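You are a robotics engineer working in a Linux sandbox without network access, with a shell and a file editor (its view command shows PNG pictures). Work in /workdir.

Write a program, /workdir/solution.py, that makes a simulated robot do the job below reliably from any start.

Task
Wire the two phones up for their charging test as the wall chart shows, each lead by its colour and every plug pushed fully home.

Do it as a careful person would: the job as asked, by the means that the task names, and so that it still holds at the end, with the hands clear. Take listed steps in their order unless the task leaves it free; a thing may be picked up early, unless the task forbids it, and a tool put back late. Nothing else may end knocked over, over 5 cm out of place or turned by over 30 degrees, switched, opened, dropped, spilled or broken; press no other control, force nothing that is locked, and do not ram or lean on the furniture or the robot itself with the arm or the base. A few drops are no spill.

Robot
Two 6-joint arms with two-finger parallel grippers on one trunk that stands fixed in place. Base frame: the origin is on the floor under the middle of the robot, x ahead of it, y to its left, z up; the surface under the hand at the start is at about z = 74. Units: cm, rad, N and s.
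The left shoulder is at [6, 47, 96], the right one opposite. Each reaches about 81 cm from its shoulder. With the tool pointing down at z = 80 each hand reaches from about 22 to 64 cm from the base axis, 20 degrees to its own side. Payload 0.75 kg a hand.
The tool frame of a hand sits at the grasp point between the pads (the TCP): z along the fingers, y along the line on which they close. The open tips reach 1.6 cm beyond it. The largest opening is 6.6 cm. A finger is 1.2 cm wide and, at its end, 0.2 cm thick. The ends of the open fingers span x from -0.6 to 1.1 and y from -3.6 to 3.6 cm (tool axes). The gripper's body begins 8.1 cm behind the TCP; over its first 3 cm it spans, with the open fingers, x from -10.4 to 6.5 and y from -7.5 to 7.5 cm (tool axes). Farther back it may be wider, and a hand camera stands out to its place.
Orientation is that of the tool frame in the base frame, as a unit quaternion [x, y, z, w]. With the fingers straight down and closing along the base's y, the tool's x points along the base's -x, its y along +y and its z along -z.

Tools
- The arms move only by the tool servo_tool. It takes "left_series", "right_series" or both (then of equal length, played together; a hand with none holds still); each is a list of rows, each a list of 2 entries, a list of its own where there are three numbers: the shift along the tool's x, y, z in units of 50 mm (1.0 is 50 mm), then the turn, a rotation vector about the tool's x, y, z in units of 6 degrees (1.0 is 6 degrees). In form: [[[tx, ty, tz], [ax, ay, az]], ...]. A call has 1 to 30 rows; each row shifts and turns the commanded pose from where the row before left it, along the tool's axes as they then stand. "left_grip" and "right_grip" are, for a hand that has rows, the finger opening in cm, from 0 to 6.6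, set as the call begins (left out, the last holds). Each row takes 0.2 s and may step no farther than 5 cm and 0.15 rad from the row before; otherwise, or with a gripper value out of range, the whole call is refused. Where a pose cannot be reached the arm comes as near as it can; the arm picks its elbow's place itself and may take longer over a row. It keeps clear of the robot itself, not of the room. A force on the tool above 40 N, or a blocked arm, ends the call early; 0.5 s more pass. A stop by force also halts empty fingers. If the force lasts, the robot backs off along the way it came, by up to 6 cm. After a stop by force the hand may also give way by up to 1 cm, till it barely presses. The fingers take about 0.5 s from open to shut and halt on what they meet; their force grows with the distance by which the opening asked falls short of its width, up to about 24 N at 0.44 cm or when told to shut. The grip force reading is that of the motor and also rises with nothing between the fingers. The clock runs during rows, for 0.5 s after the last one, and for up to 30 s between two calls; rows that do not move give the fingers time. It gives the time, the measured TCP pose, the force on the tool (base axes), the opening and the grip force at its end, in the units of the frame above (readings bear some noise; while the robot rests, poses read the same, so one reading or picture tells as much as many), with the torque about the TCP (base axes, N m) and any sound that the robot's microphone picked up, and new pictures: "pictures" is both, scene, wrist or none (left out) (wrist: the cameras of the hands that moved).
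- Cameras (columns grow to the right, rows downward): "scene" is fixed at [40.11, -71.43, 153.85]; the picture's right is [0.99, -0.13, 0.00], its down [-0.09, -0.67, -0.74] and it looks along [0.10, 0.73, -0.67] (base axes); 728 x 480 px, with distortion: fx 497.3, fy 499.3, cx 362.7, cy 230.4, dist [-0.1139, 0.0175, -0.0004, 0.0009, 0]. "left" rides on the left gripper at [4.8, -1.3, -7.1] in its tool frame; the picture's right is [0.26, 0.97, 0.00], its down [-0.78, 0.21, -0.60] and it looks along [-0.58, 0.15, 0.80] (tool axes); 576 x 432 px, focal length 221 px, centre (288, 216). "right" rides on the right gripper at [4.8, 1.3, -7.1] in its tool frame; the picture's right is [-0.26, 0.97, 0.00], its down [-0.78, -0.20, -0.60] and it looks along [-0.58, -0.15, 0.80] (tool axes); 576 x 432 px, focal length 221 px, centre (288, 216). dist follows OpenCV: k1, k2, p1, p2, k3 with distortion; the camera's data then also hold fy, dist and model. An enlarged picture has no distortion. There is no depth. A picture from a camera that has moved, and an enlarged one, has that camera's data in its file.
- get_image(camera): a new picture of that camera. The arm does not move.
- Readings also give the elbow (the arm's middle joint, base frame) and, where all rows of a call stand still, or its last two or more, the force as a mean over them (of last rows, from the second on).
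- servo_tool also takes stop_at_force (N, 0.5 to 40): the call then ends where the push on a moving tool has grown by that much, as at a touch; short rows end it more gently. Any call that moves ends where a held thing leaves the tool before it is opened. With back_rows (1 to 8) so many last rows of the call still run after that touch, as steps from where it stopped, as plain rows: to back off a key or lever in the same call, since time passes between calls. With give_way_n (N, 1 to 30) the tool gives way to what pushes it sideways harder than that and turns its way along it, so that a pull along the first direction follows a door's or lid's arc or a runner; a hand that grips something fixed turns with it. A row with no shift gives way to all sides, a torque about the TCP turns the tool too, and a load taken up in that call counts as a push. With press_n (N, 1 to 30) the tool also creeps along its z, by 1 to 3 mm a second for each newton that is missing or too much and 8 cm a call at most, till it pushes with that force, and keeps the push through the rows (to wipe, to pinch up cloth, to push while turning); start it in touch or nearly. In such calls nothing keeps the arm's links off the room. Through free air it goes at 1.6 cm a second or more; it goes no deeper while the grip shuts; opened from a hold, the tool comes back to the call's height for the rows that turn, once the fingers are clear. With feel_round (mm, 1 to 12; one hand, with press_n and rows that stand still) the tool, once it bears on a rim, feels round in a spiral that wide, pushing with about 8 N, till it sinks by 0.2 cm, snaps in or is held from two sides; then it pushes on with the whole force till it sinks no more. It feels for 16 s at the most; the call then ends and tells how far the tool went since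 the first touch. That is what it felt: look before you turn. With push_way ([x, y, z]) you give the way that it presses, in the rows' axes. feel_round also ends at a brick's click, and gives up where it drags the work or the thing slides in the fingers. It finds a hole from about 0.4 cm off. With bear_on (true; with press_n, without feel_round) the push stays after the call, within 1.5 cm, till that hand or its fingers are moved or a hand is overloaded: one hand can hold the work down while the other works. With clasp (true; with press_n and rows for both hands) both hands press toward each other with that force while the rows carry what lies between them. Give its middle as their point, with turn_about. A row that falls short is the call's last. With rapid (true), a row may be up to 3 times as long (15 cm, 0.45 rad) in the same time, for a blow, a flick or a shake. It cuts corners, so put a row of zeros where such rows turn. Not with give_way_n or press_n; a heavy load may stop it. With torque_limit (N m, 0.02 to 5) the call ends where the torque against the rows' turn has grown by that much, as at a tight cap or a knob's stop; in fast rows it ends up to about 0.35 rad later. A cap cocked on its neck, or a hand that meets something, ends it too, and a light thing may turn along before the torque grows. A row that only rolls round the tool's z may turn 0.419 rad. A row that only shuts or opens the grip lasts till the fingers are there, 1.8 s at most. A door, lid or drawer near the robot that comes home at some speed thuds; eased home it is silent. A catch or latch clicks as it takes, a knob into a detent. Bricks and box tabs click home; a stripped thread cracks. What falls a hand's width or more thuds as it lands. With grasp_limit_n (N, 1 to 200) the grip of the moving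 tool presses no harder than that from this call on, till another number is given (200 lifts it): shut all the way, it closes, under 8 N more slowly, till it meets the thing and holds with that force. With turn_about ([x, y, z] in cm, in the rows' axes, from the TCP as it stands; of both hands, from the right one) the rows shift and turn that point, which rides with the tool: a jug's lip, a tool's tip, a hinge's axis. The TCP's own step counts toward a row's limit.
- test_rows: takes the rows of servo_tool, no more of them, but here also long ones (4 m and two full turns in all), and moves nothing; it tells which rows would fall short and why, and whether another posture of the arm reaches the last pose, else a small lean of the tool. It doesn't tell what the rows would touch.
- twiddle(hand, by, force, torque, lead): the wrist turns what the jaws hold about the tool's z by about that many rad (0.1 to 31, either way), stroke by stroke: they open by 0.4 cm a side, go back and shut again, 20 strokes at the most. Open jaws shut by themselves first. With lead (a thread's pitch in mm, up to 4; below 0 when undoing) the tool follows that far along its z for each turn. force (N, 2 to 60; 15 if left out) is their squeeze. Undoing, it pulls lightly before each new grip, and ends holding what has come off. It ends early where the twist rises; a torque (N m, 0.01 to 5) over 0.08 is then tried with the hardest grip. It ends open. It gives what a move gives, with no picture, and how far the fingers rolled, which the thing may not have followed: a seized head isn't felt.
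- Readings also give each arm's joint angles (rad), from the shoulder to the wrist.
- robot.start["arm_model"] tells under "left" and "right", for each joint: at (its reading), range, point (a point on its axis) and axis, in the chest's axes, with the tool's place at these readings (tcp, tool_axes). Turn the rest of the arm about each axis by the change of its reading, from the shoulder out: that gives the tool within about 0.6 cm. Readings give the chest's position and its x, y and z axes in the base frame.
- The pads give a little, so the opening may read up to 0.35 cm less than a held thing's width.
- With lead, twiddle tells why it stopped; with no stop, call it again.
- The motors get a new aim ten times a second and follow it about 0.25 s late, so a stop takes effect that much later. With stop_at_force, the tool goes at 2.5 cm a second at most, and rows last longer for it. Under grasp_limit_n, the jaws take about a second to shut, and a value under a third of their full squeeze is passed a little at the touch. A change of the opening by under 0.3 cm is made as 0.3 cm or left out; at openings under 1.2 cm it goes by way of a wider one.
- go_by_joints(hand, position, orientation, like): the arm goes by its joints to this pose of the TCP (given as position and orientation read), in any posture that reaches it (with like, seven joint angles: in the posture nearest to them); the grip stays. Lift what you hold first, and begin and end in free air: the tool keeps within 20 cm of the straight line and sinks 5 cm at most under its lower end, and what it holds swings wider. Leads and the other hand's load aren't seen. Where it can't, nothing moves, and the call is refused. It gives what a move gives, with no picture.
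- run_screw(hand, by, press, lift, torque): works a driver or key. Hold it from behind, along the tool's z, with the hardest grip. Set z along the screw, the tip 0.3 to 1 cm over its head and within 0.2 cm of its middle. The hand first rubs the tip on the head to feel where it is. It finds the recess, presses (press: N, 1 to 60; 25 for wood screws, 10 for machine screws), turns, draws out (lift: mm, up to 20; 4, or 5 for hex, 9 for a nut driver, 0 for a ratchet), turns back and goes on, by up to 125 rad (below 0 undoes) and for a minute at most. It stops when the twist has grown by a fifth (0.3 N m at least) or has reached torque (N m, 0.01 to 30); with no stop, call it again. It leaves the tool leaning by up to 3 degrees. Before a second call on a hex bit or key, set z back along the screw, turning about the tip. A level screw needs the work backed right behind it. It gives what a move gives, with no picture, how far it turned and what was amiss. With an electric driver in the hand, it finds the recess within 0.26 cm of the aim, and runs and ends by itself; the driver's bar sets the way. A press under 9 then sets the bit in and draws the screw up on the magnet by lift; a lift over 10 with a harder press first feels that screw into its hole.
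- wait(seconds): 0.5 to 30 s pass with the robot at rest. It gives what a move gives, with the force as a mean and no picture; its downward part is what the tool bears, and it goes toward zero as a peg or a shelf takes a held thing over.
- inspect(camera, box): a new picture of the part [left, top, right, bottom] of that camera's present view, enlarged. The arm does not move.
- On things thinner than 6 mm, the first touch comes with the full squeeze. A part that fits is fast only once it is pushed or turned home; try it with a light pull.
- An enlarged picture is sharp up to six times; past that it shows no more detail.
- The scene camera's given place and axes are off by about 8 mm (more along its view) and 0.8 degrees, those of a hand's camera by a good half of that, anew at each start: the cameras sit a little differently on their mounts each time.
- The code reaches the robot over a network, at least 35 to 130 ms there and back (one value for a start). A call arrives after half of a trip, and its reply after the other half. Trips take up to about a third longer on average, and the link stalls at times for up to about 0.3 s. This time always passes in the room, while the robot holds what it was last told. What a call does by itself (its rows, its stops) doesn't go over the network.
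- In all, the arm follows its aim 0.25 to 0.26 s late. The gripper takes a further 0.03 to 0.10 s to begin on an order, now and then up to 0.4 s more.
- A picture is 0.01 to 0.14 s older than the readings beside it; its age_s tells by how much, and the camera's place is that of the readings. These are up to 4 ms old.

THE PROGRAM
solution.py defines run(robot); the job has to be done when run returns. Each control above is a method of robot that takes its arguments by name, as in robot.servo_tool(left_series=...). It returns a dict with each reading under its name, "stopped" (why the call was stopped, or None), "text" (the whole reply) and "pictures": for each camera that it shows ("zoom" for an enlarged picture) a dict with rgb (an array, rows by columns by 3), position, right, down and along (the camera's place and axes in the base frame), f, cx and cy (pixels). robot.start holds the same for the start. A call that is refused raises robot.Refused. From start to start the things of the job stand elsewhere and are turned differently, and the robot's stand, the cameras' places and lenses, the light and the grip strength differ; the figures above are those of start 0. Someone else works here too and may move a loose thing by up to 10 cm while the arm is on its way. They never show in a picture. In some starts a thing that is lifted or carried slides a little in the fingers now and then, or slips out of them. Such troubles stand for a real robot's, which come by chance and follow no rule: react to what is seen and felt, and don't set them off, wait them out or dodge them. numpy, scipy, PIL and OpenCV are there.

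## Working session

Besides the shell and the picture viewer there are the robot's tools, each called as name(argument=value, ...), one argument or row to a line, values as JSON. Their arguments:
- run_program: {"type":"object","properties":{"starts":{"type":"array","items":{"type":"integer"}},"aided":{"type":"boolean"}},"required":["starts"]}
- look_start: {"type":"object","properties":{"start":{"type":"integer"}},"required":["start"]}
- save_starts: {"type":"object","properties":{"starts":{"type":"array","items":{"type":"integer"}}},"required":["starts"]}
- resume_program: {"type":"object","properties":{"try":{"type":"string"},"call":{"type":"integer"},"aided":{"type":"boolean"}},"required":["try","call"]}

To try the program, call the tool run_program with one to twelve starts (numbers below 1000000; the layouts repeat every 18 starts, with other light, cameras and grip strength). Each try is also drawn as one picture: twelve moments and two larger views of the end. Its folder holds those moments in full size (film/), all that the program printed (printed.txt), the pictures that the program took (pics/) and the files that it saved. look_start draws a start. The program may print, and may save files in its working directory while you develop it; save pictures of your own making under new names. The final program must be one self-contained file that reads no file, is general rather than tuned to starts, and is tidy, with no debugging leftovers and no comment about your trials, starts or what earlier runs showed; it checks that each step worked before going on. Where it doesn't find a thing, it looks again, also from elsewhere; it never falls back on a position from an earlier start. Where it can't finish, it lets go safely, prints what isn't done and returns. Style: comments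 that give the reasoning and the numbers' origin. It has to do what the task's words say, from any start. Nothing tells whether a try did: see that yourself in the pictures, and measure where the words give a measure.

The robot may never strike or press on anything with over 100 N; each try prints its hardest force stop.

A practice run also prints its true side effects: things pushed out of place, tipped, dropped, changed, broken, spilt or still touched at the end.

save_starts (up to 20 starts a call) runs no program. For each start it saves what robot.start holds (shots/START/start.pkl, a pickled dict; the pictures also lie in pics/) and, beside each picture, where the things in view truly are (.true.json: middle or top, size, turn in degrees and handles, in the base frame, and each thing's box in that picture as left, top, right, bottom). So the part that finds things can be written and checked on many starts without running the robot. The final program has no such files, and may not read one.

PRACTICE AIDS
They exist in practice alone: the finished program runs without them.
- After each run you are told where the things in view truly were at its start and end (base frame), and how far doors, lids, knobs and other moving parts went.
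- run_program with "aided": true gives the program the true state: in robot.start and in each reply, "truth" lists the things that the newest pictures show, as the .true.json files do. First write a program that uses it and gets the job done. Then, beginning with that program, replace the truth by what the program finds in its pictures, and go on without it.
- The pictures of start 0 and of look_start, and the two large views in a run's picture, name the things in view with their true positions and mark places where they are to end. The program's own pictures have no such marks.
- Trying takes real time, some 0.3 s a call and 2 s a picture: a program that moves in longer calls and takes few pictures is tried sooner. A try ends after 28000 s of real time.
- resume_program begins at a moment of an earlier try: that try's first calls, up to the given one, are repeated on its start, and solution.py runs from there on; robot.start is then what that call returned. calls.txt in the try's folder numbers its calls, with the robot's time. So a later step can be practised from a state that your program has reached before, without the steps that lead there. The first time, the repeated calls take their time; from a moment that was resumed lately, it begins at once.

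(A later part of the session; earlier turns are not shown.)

```bash
cd /workdir; ls; wc -l src/*.py solution.py
```

```text
__pycache__
exp1.py
exp3.py
exp4.py
exp5.py
exp6.py
old
pics
runs
sets
shots
solution.py
src
start0
tools
view
    93 src/10_geom.py
   251 src/20_view.py
   189 src/30_shapes.py
   157 src/35_finding.py
   147 src/38_bench.py
   285 src/40_arm.py
   563 src/50_hand.py
   184 src/55_overview.py
   319 src/60_job.py
  2290 solution.py
  4478 total
```

```bash
cd /workdir; cat src/10_geom.py src/20_view.py src/30_shapes.py
```

```text
import copy
import itertools

import cv2
import numpy as np
from scipy.ndimage import gaussian_filter1d
from scipy.optimize import least_squares
from scipy.spatial import ConvexHull
from scipy.spatial.transform import Rotation

# ---------------------------------------------------------------------------
# Poses: 4 x 4 matrices, lengths in cm.
# ---------------------------------------------------------------------------


def pose(position=(0, 0, 0), axes=None):
    matrix = np.eye(4)
    matrix[:3, 3] = position
    if axes is not None:
        matrix[:3, :3] = axes
    return matrix


def shift(x=0.0, y=0.0, z=0.0):
    return pose((x, y, z))


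def turn(axis, degrees):
    return pose(axes=Rotation.from_euler(axis, degrees, degrees=True).as_matrix())


def inverse(matrix):
    axes = matrix[:3, :3].T
    return pose(-axes @ matrix[:3, 3], axes)


def carry(matrix, points):
    return np.asarray(points, float) @ matrix[:3, :3].T + matrix[:3, 3]


def carry_all(matrices, points):
    """A list of points as each of many poses carries it."""
    return points @ np.swapaxes(matrices[..., :3, :3], -1, -2) + matrices[..., None, :3, 3]


def twist(matrix):
    """A small pose as six numbers: its shift and its rotation vector."""
    return np.r_[matrix[:3, 3], Rotation.from_matrix(matrix[:3, :3]).as_rotvec()]


def untwist(six):
    return pose(six[:3], Rotation.from_rotvec(six[3:]).as_matrix())


def heading(matrix):
    """Direction of a frame's x axis seen from above, in degrees."""
    return float(np.degrees(np.arctan2(matrix[1, 0], matrix[0, 0])))


def upright(x, y, z, degrees):
    return shift(x, y, z) @ turn("z", degrees)


def turned(where, step, count, axis="z", about=(0, 0, 0)):
    """A pose, and then the same turned about one of its axes by up to `count` steps (degrees) to either side."""
    return [where @ pose(about) @ turn(axis, k * step) @ pose(np.negative(about))
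            for k in sorted(range(-count, count + 1), key=abs)]


def nearest(points, others):
    """For each point, how far off the nearest of the others is, seen from above."""
    return np.linalg.norm(points[..., None, :2] - others[:, :2], axis=-1).min(-1)


def hand_axes(pitch):
    """Tool axes with the fingers pointing along +x, `pitch` degrees downward."""
    return turn("y", 90.0 + pitch)


def unit(vectors):
    return vectors / (np.linalg.norm(vectors, axis=-1, keepdims=True) + 1e-12)


def spots(xs, ys, zs):
    """All points with one of these x, one of these y and one of these z."""
    return np.stack(np.meshgrid(xs, ys, zs), -1).reshape(-1, 3).astype(float)


def spread(cm, degrees):
    """Standard deviations of a pose along and about its own axes."""
    return np.r_[np.broadcast_to(cm, 3), np.radians(np.broadcast_to(degrees, 3))]


# ---------------------------------------------------------------------------
# Pictures, and fitting a known shape to their edges.
# ---------------------------------------------------------------------------

# Weights on (r, g, b) whose sum is higher inside an outline than outside it.
DARKER = (-0.33, -0.34, -0.33)
BRIGHTER = (0.33, 0.34, 0.33)
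LESS_GREEN = (0.0, -1.0, 0.0)
MORE_RED = (1.0, 0.0, 0.0)
REDDER = (0.8, -0.8, 0.0)
BLUER = (-0.7, -0.2, 0.9)
MORE_BLUE = (0.0, 0.0, 1.0)
YELLOWER = (0.6, 0.2, -0.8)


class View:
    """A picture from a hand camera, with the poses of camera and tool."""

    def __init__(self, picture, tool, mount, opening):
        self.rgb = np.asarray(picture["rgb"], np.float32)
        self.f = picture["f"]
        # The given centre counts from the picture's corner, arrays from a pixel's middle.
        self.centre = np.array([picture["cx"], picture["cy"]]) - 0.5
        self.size = np.array(self.rgb.shape[1::-1])
        self.tool = tool
        self.camera = tool @ mount
        self.eye = self.camera[:3, 3]
        self.opening = opening

    def painted(self, tint, weights):
        """The same view in plain grey, but for what has this tint (0 to 1 by pixel), which gets these weights."""
        view = copy.copy(self)
        view.rgb = 128 + 100 * tint[..., None] * np.float32(weights)
        return view

    def pixels(self, points):
        local = (np.asarray(points, float) - self.eye) @ self.camera[:3, :3]
        return self.centre + self.f * local[..., :2] / np.maximum(local[..., 2:], 0.1)

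    def rays(self, pixels):
        flat = (np.asarray(pixels, float) - self.centre) / self.f
        return np.concatenate([flat, np.ones_like(flat[..., :1])], -1) @ self.camera[:3, :3].T

    def inside(self, pixels, margin=3):
        return np.all((pixels > margin) & (pixels < self.size - 1 - margin), axis=-1)

    def behind(self, points, solid, where, margin=0.0):
        """Which points does a convex solid (its face planes, posed at `where`) hide?"""
        back = inverse(where)
        start = solid[:, :3] @ carry(back, self.eye) + solid[:, 3] - margin
        slope = carry(back, points) @ solid[:, :3].T + solid[:, 3] - margin - start
        with np.errstate(divide="ignore", invalid="ignore"):
            crossing = -start / slope
        enter = np.where(slope < 0, crossing, 0.0).max(-1)
        leave = np.where(slope > 0, crossing, 1.0).min(-1)
        return enter < np.minimum(leave, 1.0)

    def behind_fingers(self, points, margin=0.08):
        hidden = np.zeros(len(points), bool)
        for side in (-1, 1):
            where = self.tool @ shift(y=side * self.opening / 2)
            for solid in FINGER_SOLIDS[side]:
                hidden |= self.behind(points, solid, where, margin)
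        return hidden

    def over_fingers(self, points, margin=0.08):
        """Which points show in the picture where a finger is, before it or behind it?"""
        return self.behind_fingers(self.eye + 40.0 * unit(points - self.eye), margin)


class Outline:
    """Points on a thing's edges, in its own frame.

    Each has the edge's direction (the inside lies to its left, as the camera
    sees it), colour weights that tell inside from outside, and a part name.
    """

    def __init__(self, points, tangents, weights, part):
        self.points = np.asarray(points, float).reshape(-1, 3)
        self.tangents = np.broadcast_to(tangents, self.points.shape)
        self.weights = np.broadcast_to(weights, self.points.shape)
        self.parts = np.broadcast_to(part, len(self.points))

    def __add__(self, other):
        return Outline(*(np.concatenate([a, b]) for a, b in zip(self.columns(), other.columns())))

    def __getitem__(self, chosen):
        return Outline(*(column[chosen] for column in self.columns()))

    def columns(self):
        return self.points, self.tangents, self.weights, self.parts


def line(start, end, count, weights, part, span=(0.06, 0.94)):
    start, end = np.array(start, float), np.array(end, float)
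    along = np.linspace(*span, count)[:, None]
    return Outline(start + along * (end - start), unit(end - start), weights, part)


def rectangle(y, z, width, height, counts, weights, part):
    """A rectangle about (y, z) on a front, which is the plane x = 0 seen from -x."""
    corners = [(0, y + a * width / 2, z + b * height / 2) for a, b in ((1, -1), (-1, -1), (-1, 1), (1, 1))]
    sides = [line(corners[k], corners[(k + 1) % 4], counts[k % 2], weights, part, (0.12, 0.88))
             for k in range(4)]
    return sum(sides[1:], sides[0])


def circle(y, z, radius, count, weights, part):
    angle = np.arange(count) * 2 * np.pi / count
    zero = np.zeros(count)
    return Outline(np.c_[zero, y - radius * np.cos(angle), z + radius * np.sin(angle)],
                   np.c_[zero, np.sin(angle), np.cos(angle)], weights, part)


def normals_in(view, points, tangents):
    """Pixels of edge points, and the direction in the picture that leads outside."""
    pixels = view.pixels(points)
    along = unit(view.pixels(points + 0.01 * tangents) - pixels)
    return pixels, np.stack([-along[..., 1], along[..., 0]], -1)


def sample(image, pixels):
    """Values of an image at a 2-D array of pixel places."""
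    return cv2.remap(image, np.asarray(pixels, np.float32), None, cv2.INTER_LINEAR,
                     borderMode=cv2.BORDER_REPLICATE)


def find_edges(view, pixels, normals, weights, reach, any_colour=False):
    """Along each normal, the offset of the likeliest edge, and whether there is one.

    With `any_colour`, a step of any other kind than the expected one also counts, though less.
    """
    offsets = np.arange(-reach - 3, reach + 3.01, 0.5)
    across = pixels[:, None] + offsets[None, :, None] * normals[:, None]
    sideways = normals[:, None, ::-1] * (1, -1)
    profile = sum(sample(view.rgb, across + k * sideways) for k in (-1.5, -0.5, 0.5, 1.5)) / 4
    slopes = gaussian_filter1d(profile, 2.2, axis=1, order=1, mode="nearest")
    slope = np.einsum("nsk,nk->ns", slopes, weights)
    if any_colour:
        slope = np.minimum(slope, -0.6 * np.linalg.norm(slopes, axis=2))
    # Scaled so that a sharp step gives its height as a share of the local brightness.
    level = gaussian_filter1d(profile.max(2), 5, axis=1, mode="nearest").mean(1, keepdims=True)
    step = -6.5 * slope / (level + 15)
    peak = np.zeros(step.shape, bool)
    peak[:, 4:-4] = (step[:, 4:-4] >= step[:, 3:-5]) & (step[:, 4:-4] > step[:, 5:-3])
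    peak &= step > 0.09
    merit = np.where(peak, np.sqrt(np.abs(step)) * np.exp(-0.5 * (offsets / reach) ** 2), 0)
    best = np.clip(merit.argmax(1), 1, len(offsets) - 2)
    before, top, after = (step[np.arange(len(best)), best + k] for k in (-1, 0, 1))
    fraction = np.clip(0.5 * (before - after) / (before - 2 * top + after - 1e-9), -1, 1)
    return offsets[best] + 0.5 * fraction, merit.max(1) > 0


class Fit:
    """A fitted pose, with the count and the share of the edge points that agree with it."""

    def __init__(self, where, agree):
        self.pose = where
        self.count = int(agree.sum())
        self.share = self.count / max(1, len(agree))


def slide_outline(view, outline_of, guesses, reach, step, depths=(0,), any_colour=False):
    """The pose near one of the `guesses` whose outline best meets the picture's edges, by trying all.

    Each is shifted across the line of sight by up to `reach` in steps of
    `step`, and along it by each of `depths` (all cm). The likeliest guess comes first.
    """
    steps = np.arange(-round(reach / step), round(reach / step) + 1) * step
    best, found, image = -np.inf, guesses[0], None
    for rank, guess in enumerate(guesses):
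        outline = outline_of(view, guess)
        outline = outline[view.inside(view.pixels(carry(guess, outline.points)), -60)]
        if len(outline.points) < 5:
            continue
        outline = outline[::1 + len(outline.points) // 100]
        points = carry(guess, outline.points)
        if image is None:
            sight = points.mean(0) - view.eye
            right = unit(np.cross(sight, (0.01, 0, 1)))
            shifts = spots(steps, steps, depths) @ np.array([right, np.cross(unit(sight), right), unit(sight)])
            width = max(1.5, step * view.f / np.linalg.norm(sight))
            image = cv2.GaussianBlur(view.rgb, (0, 0), width / 2)
        normals = normals_in(view, points, outline.tangents @ guess[:3, :3].T)[1]
        pixels = view.pixels(points + shifts[:, None])
        inner, outer = sample(image, pixels - width * normals), sample(image, pixels + width * normals)
        contrast = np.sum((inner - outer) * outline.weights, 2)
        if any_colour:
            contrast = np.maximum(contrast, 0.6 * np.linalg.norm(inner - outer, axis=2))
        contrast /= np.maximum(inner, outer).max(2) + 15
        score = np.mean(np.clip(contrast, -0.25, 0.25) * view.inside(pixels), axis=1)
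        # Where the picture leaves it open, as along parallel edges, the first guess should stand.
        score -= 0.007 * np.linalg.norm(shifts, axis=1) / reach + 0.001 * rank
        if score.max() > best:
            best, found = score.max(), pose(shifts[score.argmax()]) @ guess
    return found


def fit_outline(view, outline_of, guess, deviation, reach, any_colour=False, start=None):
    """Move a thing from `start`, or else from `guess`, till its outline lies on the picture's edges.

    outline_of(view, pose) gives the edge points that can be seen. `deviation`
    says how well the guess is trusted; `reach` (cm) is how far from the
    outline edges are sought at first. It then shrinks to about two pixels.
    """
    where = guess if start is None else start
    for stage in (1.0, 0.6, 0.35, 0.2, 0.1, 0.0):
        outline = outline_of(view, where)
        outline = outline[view.inside(view.pixels(carry(where, outline.points)))]
        if not len(outline.points):
            return Fit(guess, np.array([], bool))
        points = carry(where, outline.points)
        pixels, normals = normals_in(view, points, outline.tangents @ where[:3, :3].T)
        span = max(2.5, stage * reach * view.f / np.median(np.linalg.norm(points - view.eye, axis=1)))
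        offsets, found = find_edges(view, pixels, normals, outline.weights, span, any_colour)
        targets = pixels + offsets[:, None] * normals
        for _ in range(4):
            misses = np.sum((targets - view.pixels(carry(where, outline.points))) * normals, 1)
            rates = miss_rates(view, where, outline.points, normals)
            # Cauchy weights drop stray edges. Neighbouring points err alike,
            # so each counts as if it were good to a pixel or so only.
            scale = max(0.6, span / 4)
            trust = found / (1 + (misses / scale) ** 2) / (2 * scale) ** 2
            information = np.diag(deviation ** -2.0) + (rates.T * trust) @ rates
            pull = rates.T @ (trust * misses) - twist(inverse(guess) @ where) / deviation ** 2
            where = where @ untwist(np.linalg.solve(information, pull))
    return Fit(where, found & (np.abs(misses) < 1.2))


def best_fit(view, outline_of, starts, deviation, reach, any_colour=False):
    """The best of the fits from several poses, the likeliest first. One that is plainly right ends the search."""
    best = None
    for start in starts:
        fit = fit_outline(view, outline_of, start, deviation, reach, any_colour)
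        if best is None or fit.share > best.share + 0.04:
            best = fit
        if best.share > 0.9:
            break
    return best


def miss_rates(view, where, points, normals):
    """How fast each point moves along its normal (px) as the thing shifts and turns."""
    local = inverse(view.camera) @ where
    seen = carry(local, points)
    depth = np.maximum(seen[:, 2:], 0.1)
    gradient = np.c_[normals, -np.sum(normals * seen[:, :2], 1, keepdims=True) / depth] * view.f / depth
    gradient = gradient @ local[:3, :3]
    return np.c_[gradient, np.cross(points, gradient)]


# ---------------------------------------------------------------------------
# The shapes of the fingers, plugs and devices. The sizes were measured by
# fitting these same shapes to enlarged pictures from several sides.
# ---------------------------------------------------------------------------

TABLE = 74.0
CORD_WIDTH = 0.4
CORD_LENGTH = 37.0  # between the plugs' sleeves

# A finger in tool axes, y counted outward from the pad. Its end is an edge
# along x; from there it widens and leans outward up to a round knuckle.
FINGER_NEAR, FINGER_FAR = (0.78, 0.0, 1.6), (-0.19, -0.01, 1.59)
FINGER_OUTER, FINGER_BACK, FINGER_SIDE = (0.78, 0.23, 1.6), (-2.66, 0.69, -5.21), (1.82, 2.43, -3.51)
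FINGER_BLADE = [FINGER_NEAR, FINGER_FAR, FINGER_OUTER, (-0.19, 0.23, 1.59), FINGER_BACK, FINGER_SIDE,
                (2.12, 0.65, -3.41), (-2.66, 2.6, -5.21)]
FINGER_KNUCKLE = [(x, y, z) for y in (0.78, 2.55) for x, z in
                  [(-2.7, -8.0), (-2.7, -5.3), *((1.6 + 1.23 * np.sin(angle), 1.23 * np.cos(angle) - 5.17)
                                                 for angle in np.linspace(0, np.pi, 9))]]


def hull(corners):
    """The face planes of a convex solid."""
    return np.unique(ConvexHull(corners).equations.round(6), axis=0)


def box_solid(low, high):
    return np.c_[np.vstack([np.eye(3), -np.eye(3)]), np.r_[np.negative(high), low]]


FINGER_SOLIDS = {side: [hull(np.multiply(corners, (1, side, 1))) for corners in (FINGER_BLADE, FINGER_KNUCKLE)]
                 for side in (-1, 1)}


def finger_outline(opening):
    """The straight edges of both fingers near their ends, in tool axes."""
    pieces = []
    for side in (-1, 1):
        for start, end, count, span in ((FINGER_OUTER, FINGER_SIDE, 14, (0.04, 0.6)),
                                        (FINGER_FAR, FINGER_NEAR, 6, (0.2, 0.8)),
                                        (FINGER_BACK, FINGER_FAR, 18, (0.35, 0.96))):
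            start, end = (np.multiply(np.add(p, (0, opening / 2, 0)), (1, side, 1)) for p in (start, end))
            piece = line(start, end, count, DARKER, "finger", span)
            piece.tangents = piece.tangents * -side
            pieces.append(piece)
    return sum(pieces[1:], pieces[0])


def rounded_section(x, width, height, radius):
    angles = (np.repeat(np.arange(4), 4) + np.tile(np.linspace(0, 1, 4), 4)) * np.pi / 2
    corners = np.repeat([(1, 1), (-1, 1), (-1, -1), (1, -1)], 4, axis=0)
    middle = corners * (width / 2 - radius, height / 2 - radius)
    return np.c_[np.full(16, x), middle + radius * np.c_[np.cos(angles), np.sin(angles)]]


class PlugShape:
    """A plug: a rounded body, a metal tip before it and a sleeve on the cord behind.

    Its frame lies in the middle of the shoulder, which meets the device when
    the plug is home; x points to the tip and y along the body's width.
    """

    SLEEVE = 0.9
    BEVEL = 0.04

    def __init__(self, name, length, width, height, radius, tip, tip_width, tip_height):
        self.name, self.length, self.width, self.height, self.tip = name, length, width, height, tip
        self.round = tip_width == tip_height
        edge = self.BEVEL
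        body = [rounded_section(x, width - 2 * less, height - 2 * less, radius - less)
                for x, less in ((0, edge), (-edge, 0), (edge - length, 0), (-length, edge))]
        metal = [rounded_section(x, tip_width - less, tip_height - less,
                                 0.499 * (tip_width - less) if self.round else 0.01)
                 for x, less in ((0, 0), (tip - 0.2, 0), (tip, 0.45 * tip_height))]
        sleeve = [rounded_section(x, size, size, 0.499 * size)
                  for x, size in ((-length, 0.73), (-length - self.SLEEVE, 0.53))]
        self.corners = {"body": np.vstack(body), "tip": np.vstack(metal), "sleeve": np.vstack(sleeve)}
        self.solids = {part: hull(corners) for part, corners in self.corners.items()}
        # Between the top and the back. It is bevelled, and so it serves to find the plug but not to measure it.
        flat = width / 2 - radius
        self.rim = line((-length, -flat, height / 2), (-length, flat, height / 2), 14, 0.0, "rim")
        self.box = spots((-length - self.SLEEVE, tip), (-width / 2, width / 2), (-height / 2, height / 2))

    def outline(self, view, where, weights):
        """The silhouette of body and sleeve. The metal mirrors its surroundings and is left out."""
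        pieces = []
        for part in ("body", "sleeve"):
            corners = self.corners[part]
            pixels = view.pixels(carry(where, corners))
            ring = cv2.convexHull(pixels.astype(np.float32), returnPoints=False)[::-1, 0]
            if len(ring) < 3:
                continue
            # Points evenly spaced round the silhouette, as the picture shows it.
            ring = np.r_[ring, ring[0]]
            run = np.r_[0, np.cumsum(np.linalg.norm(np.diff(pixels[ring], axis=0), axis=1) + 1e-6)]
            places = np.linspace(0, run[-1], 90 if part == "body" else 36, endpoint=False)
            index = np.searchsorted(run, places, side="right") - 1
            start, end = corners[ring[index]], corners[ring[index + 1]]
            points = start + ((places - run[index]) / np.diff(run)[index])[:, None] * (end - start)
            far = view.eye + 200.0 * unit(carry(where, points) - view.eye)
            other = self.solids["sleeve" if part == "body" else "body"]
            keep = ~view.behind(far, other, where, 0.03) & ~view.behind(far, self.cord(), where)
            keep &= ~view.behind(carry(where, points), self.solids["tip"], where, -0.02)
            names = np.where(points[:, 0] > -0.1, "shoulder", part)
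            pieces.append(Outline(points, unit(end - start), weights, names)[keep])
        return sum(pieces, Outline([], (1, 0, 0), weights, "body"))

    def cord(self):
        """Face planes of the first centimetre of cord behind the sleeve."""
        back, half = self.length + self.SLEEVE, CORD_WIDTH / 2 + 0.01
        return box_solid((-back - 1.0, -half, -half), (-back, half, half))


BANANA = PlugShape("banana", 2.8, 1.1, 1.1, 0.23, 1.6, 0.4, 0.4)
WIDE = PlugShape("wide USB", 2.7, 1.7, 0.96, 0.21, 0.9, 1.2, 0.45)
SMALL = PlugShape("small USB", 2.4, 1.3, 0.81, 0.18, 0.65, 0.84, 0.27)

PLUG_WEIGHTS = {"black": LESS_GREEN, "red": REDDER, "blue": BLUER, "white": MORE_BLUE}

# A device's frame lies on the table under the middle of its front, with x
# pointing into the device and z up. Sockets are given as (y, z) on the front.
SOCKETS = {
    "supply": {"MINUS": (3.0, 4.0), "PLUS": (-3.0, 4.0)},
    "meter": {"MINUS": (7.6, 4.0), "PLUS": (3.04, 4.0), "OUT A": (-2.85, 4.0), "OUT B": (-7.6, 4.0)},
    "holder": {"white phone": (5.5, 4.0), "blue phone": (-5.5, 4.0)},
}


# Depth, half width and height of each device.
DEVICE_SIZES = {"supply": (19.6, 6.3, 15.0), "meter": (14.0, 10.0, 9.6), "holder": (15.2, 11.0, 4.7)}

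DEVICE_BOXES = {name: [box_solid((0, -half, 0), (depth, half, height))]
                for name, (depth, half, height) in DEVICE_SIZES.items()}
# The supply's two knobs stand out above its sockets, and must not be touched.
DEVICE_BOXES["supply"] += [box_solid((-1.3, y - 0.9, 6.4), (0, y + 0.9, 8.2)) for y in (-3, 3)]


# The upright strokes of the word over each socket, by their y from its middle. Close by, a finger may hide
# the socket itself, and then they alone tell where the device is sideways.
STROKES = {"MINUS": (1.40, 0.86, 0.60, 0.34, -0.09, -0.35, -0.78), "PLUS": (1.16, 0.52, -0.06, -0.49),
           "OUT A": (1.39, 0.89, 0.64, 0.20, -0.23), "OUT B": (1.41, 0.91, 0.65, 0.22, -0.21, -0.89)}


def socket_outline(name, y, z):
    outline = (rectangle(y, z, 1.33, 0.57, (8, 4), DARKER, name) if name.startswith("OUT")
               else circle(y, z, 0.75, 24, LESS_GREEN, name) + circle(y, z, 0.24, 8, DARKER, name))
    return sum((rectangle(y + stroke, z + 1.335, 0.13, 0.2, (0, 2), DARKER, "print") for stroke in STROKES[name]),
               outline)


def meter_outline():
    outline = line((0.1, 10, 0.55), (0.1, -10, 0.55), 30, MORE_RED, "case")
    outline += line((0.28, 10.1, 9), (0.28, 10.1, 1), 8, YELLOWER, "case")
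    outline += line((0.28, -10.07, 1), (0.28, -10.07, 9), 8, YELLOWER, "case")
    for name, (y, z) in SOCKETS["meter"].items():
        outline += socket_outline(name, y, z)
    for y in (4.3, -4.3):
        outline += rectangle(y, 7.34, 7.6, 1.82, (12, 4), DARKER, "display")
    return outline


def supply_outline():
    corners = [(0, 6.1, 14.8), (0, 6.1, 0.6), (0, -6.1, 0.6), (0, -6.1, 14.8)]
    outline = rectangle(0, 9.8, 10.0, 2.0, (12, 4), DARKER, "display")
    outline += rectangle(0, 12.32, 10.0, 2.2, (12, 4), DARKER, "display")
    for start, end in zip(corners, corners[1:]):
        outline += line(start, end, 20, BRIGHTER, "case")
    for name, (y, z) in SOCKETS["supply"].items():
        outline += socket_outline(name, y, z)
    return outline


def holder_outline():
    # The base is taken at the shine on its top edge: its foot is lost in its shadow.
    outline = line((0.63, 10.9, 1.32), (0.63, -10.9, 1.32), 30, BRIGHTER, "case")
    for ends in (((3.4, 10.9, 1.37), (0.7, 10.9, 1.37)), ((0.63, 10.9, 1.2), (0.63, 10.9, 0.3)),
                 ((0.7, -10.9, 1.37), (3.4, -10.9, 1.37)), ((0.63, -10.9, 0.3), (0.63, -10.9, 1.2))):
        outline += line(*ends, 4, LESS_GREEN, "case")
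    for (name, (y, z)), weights in zip(SOCKETS["holder"].items(), (BRIGHTER, BLUER)):
        outline += rectangle(y, z, 0.96, 0.36, (8, 4), DARKER, name)
        outline += line((0, y + 2.6, 3.41), (0, y - 2.6, 3.41), 14, weights, "case")
        screen = [(0.43, y + 3.34, 4.71), (0.43, y - 3.34, 4.71), (14.75, y - 3.34, 4.71), (14.75, y + 3.34, 4.71)]
        for k, count in enumerate((14, 14, 8, 14)):
            outline += line(screen[k], screen[(k + 1) % 4], count, np.negative(weights), "display", (0.1, 0.9))
    return outline


DEVICE_OUTLINES = {"meter": meter_outline(), "supply": supply_outline(), "holder": holder_outline()}
```

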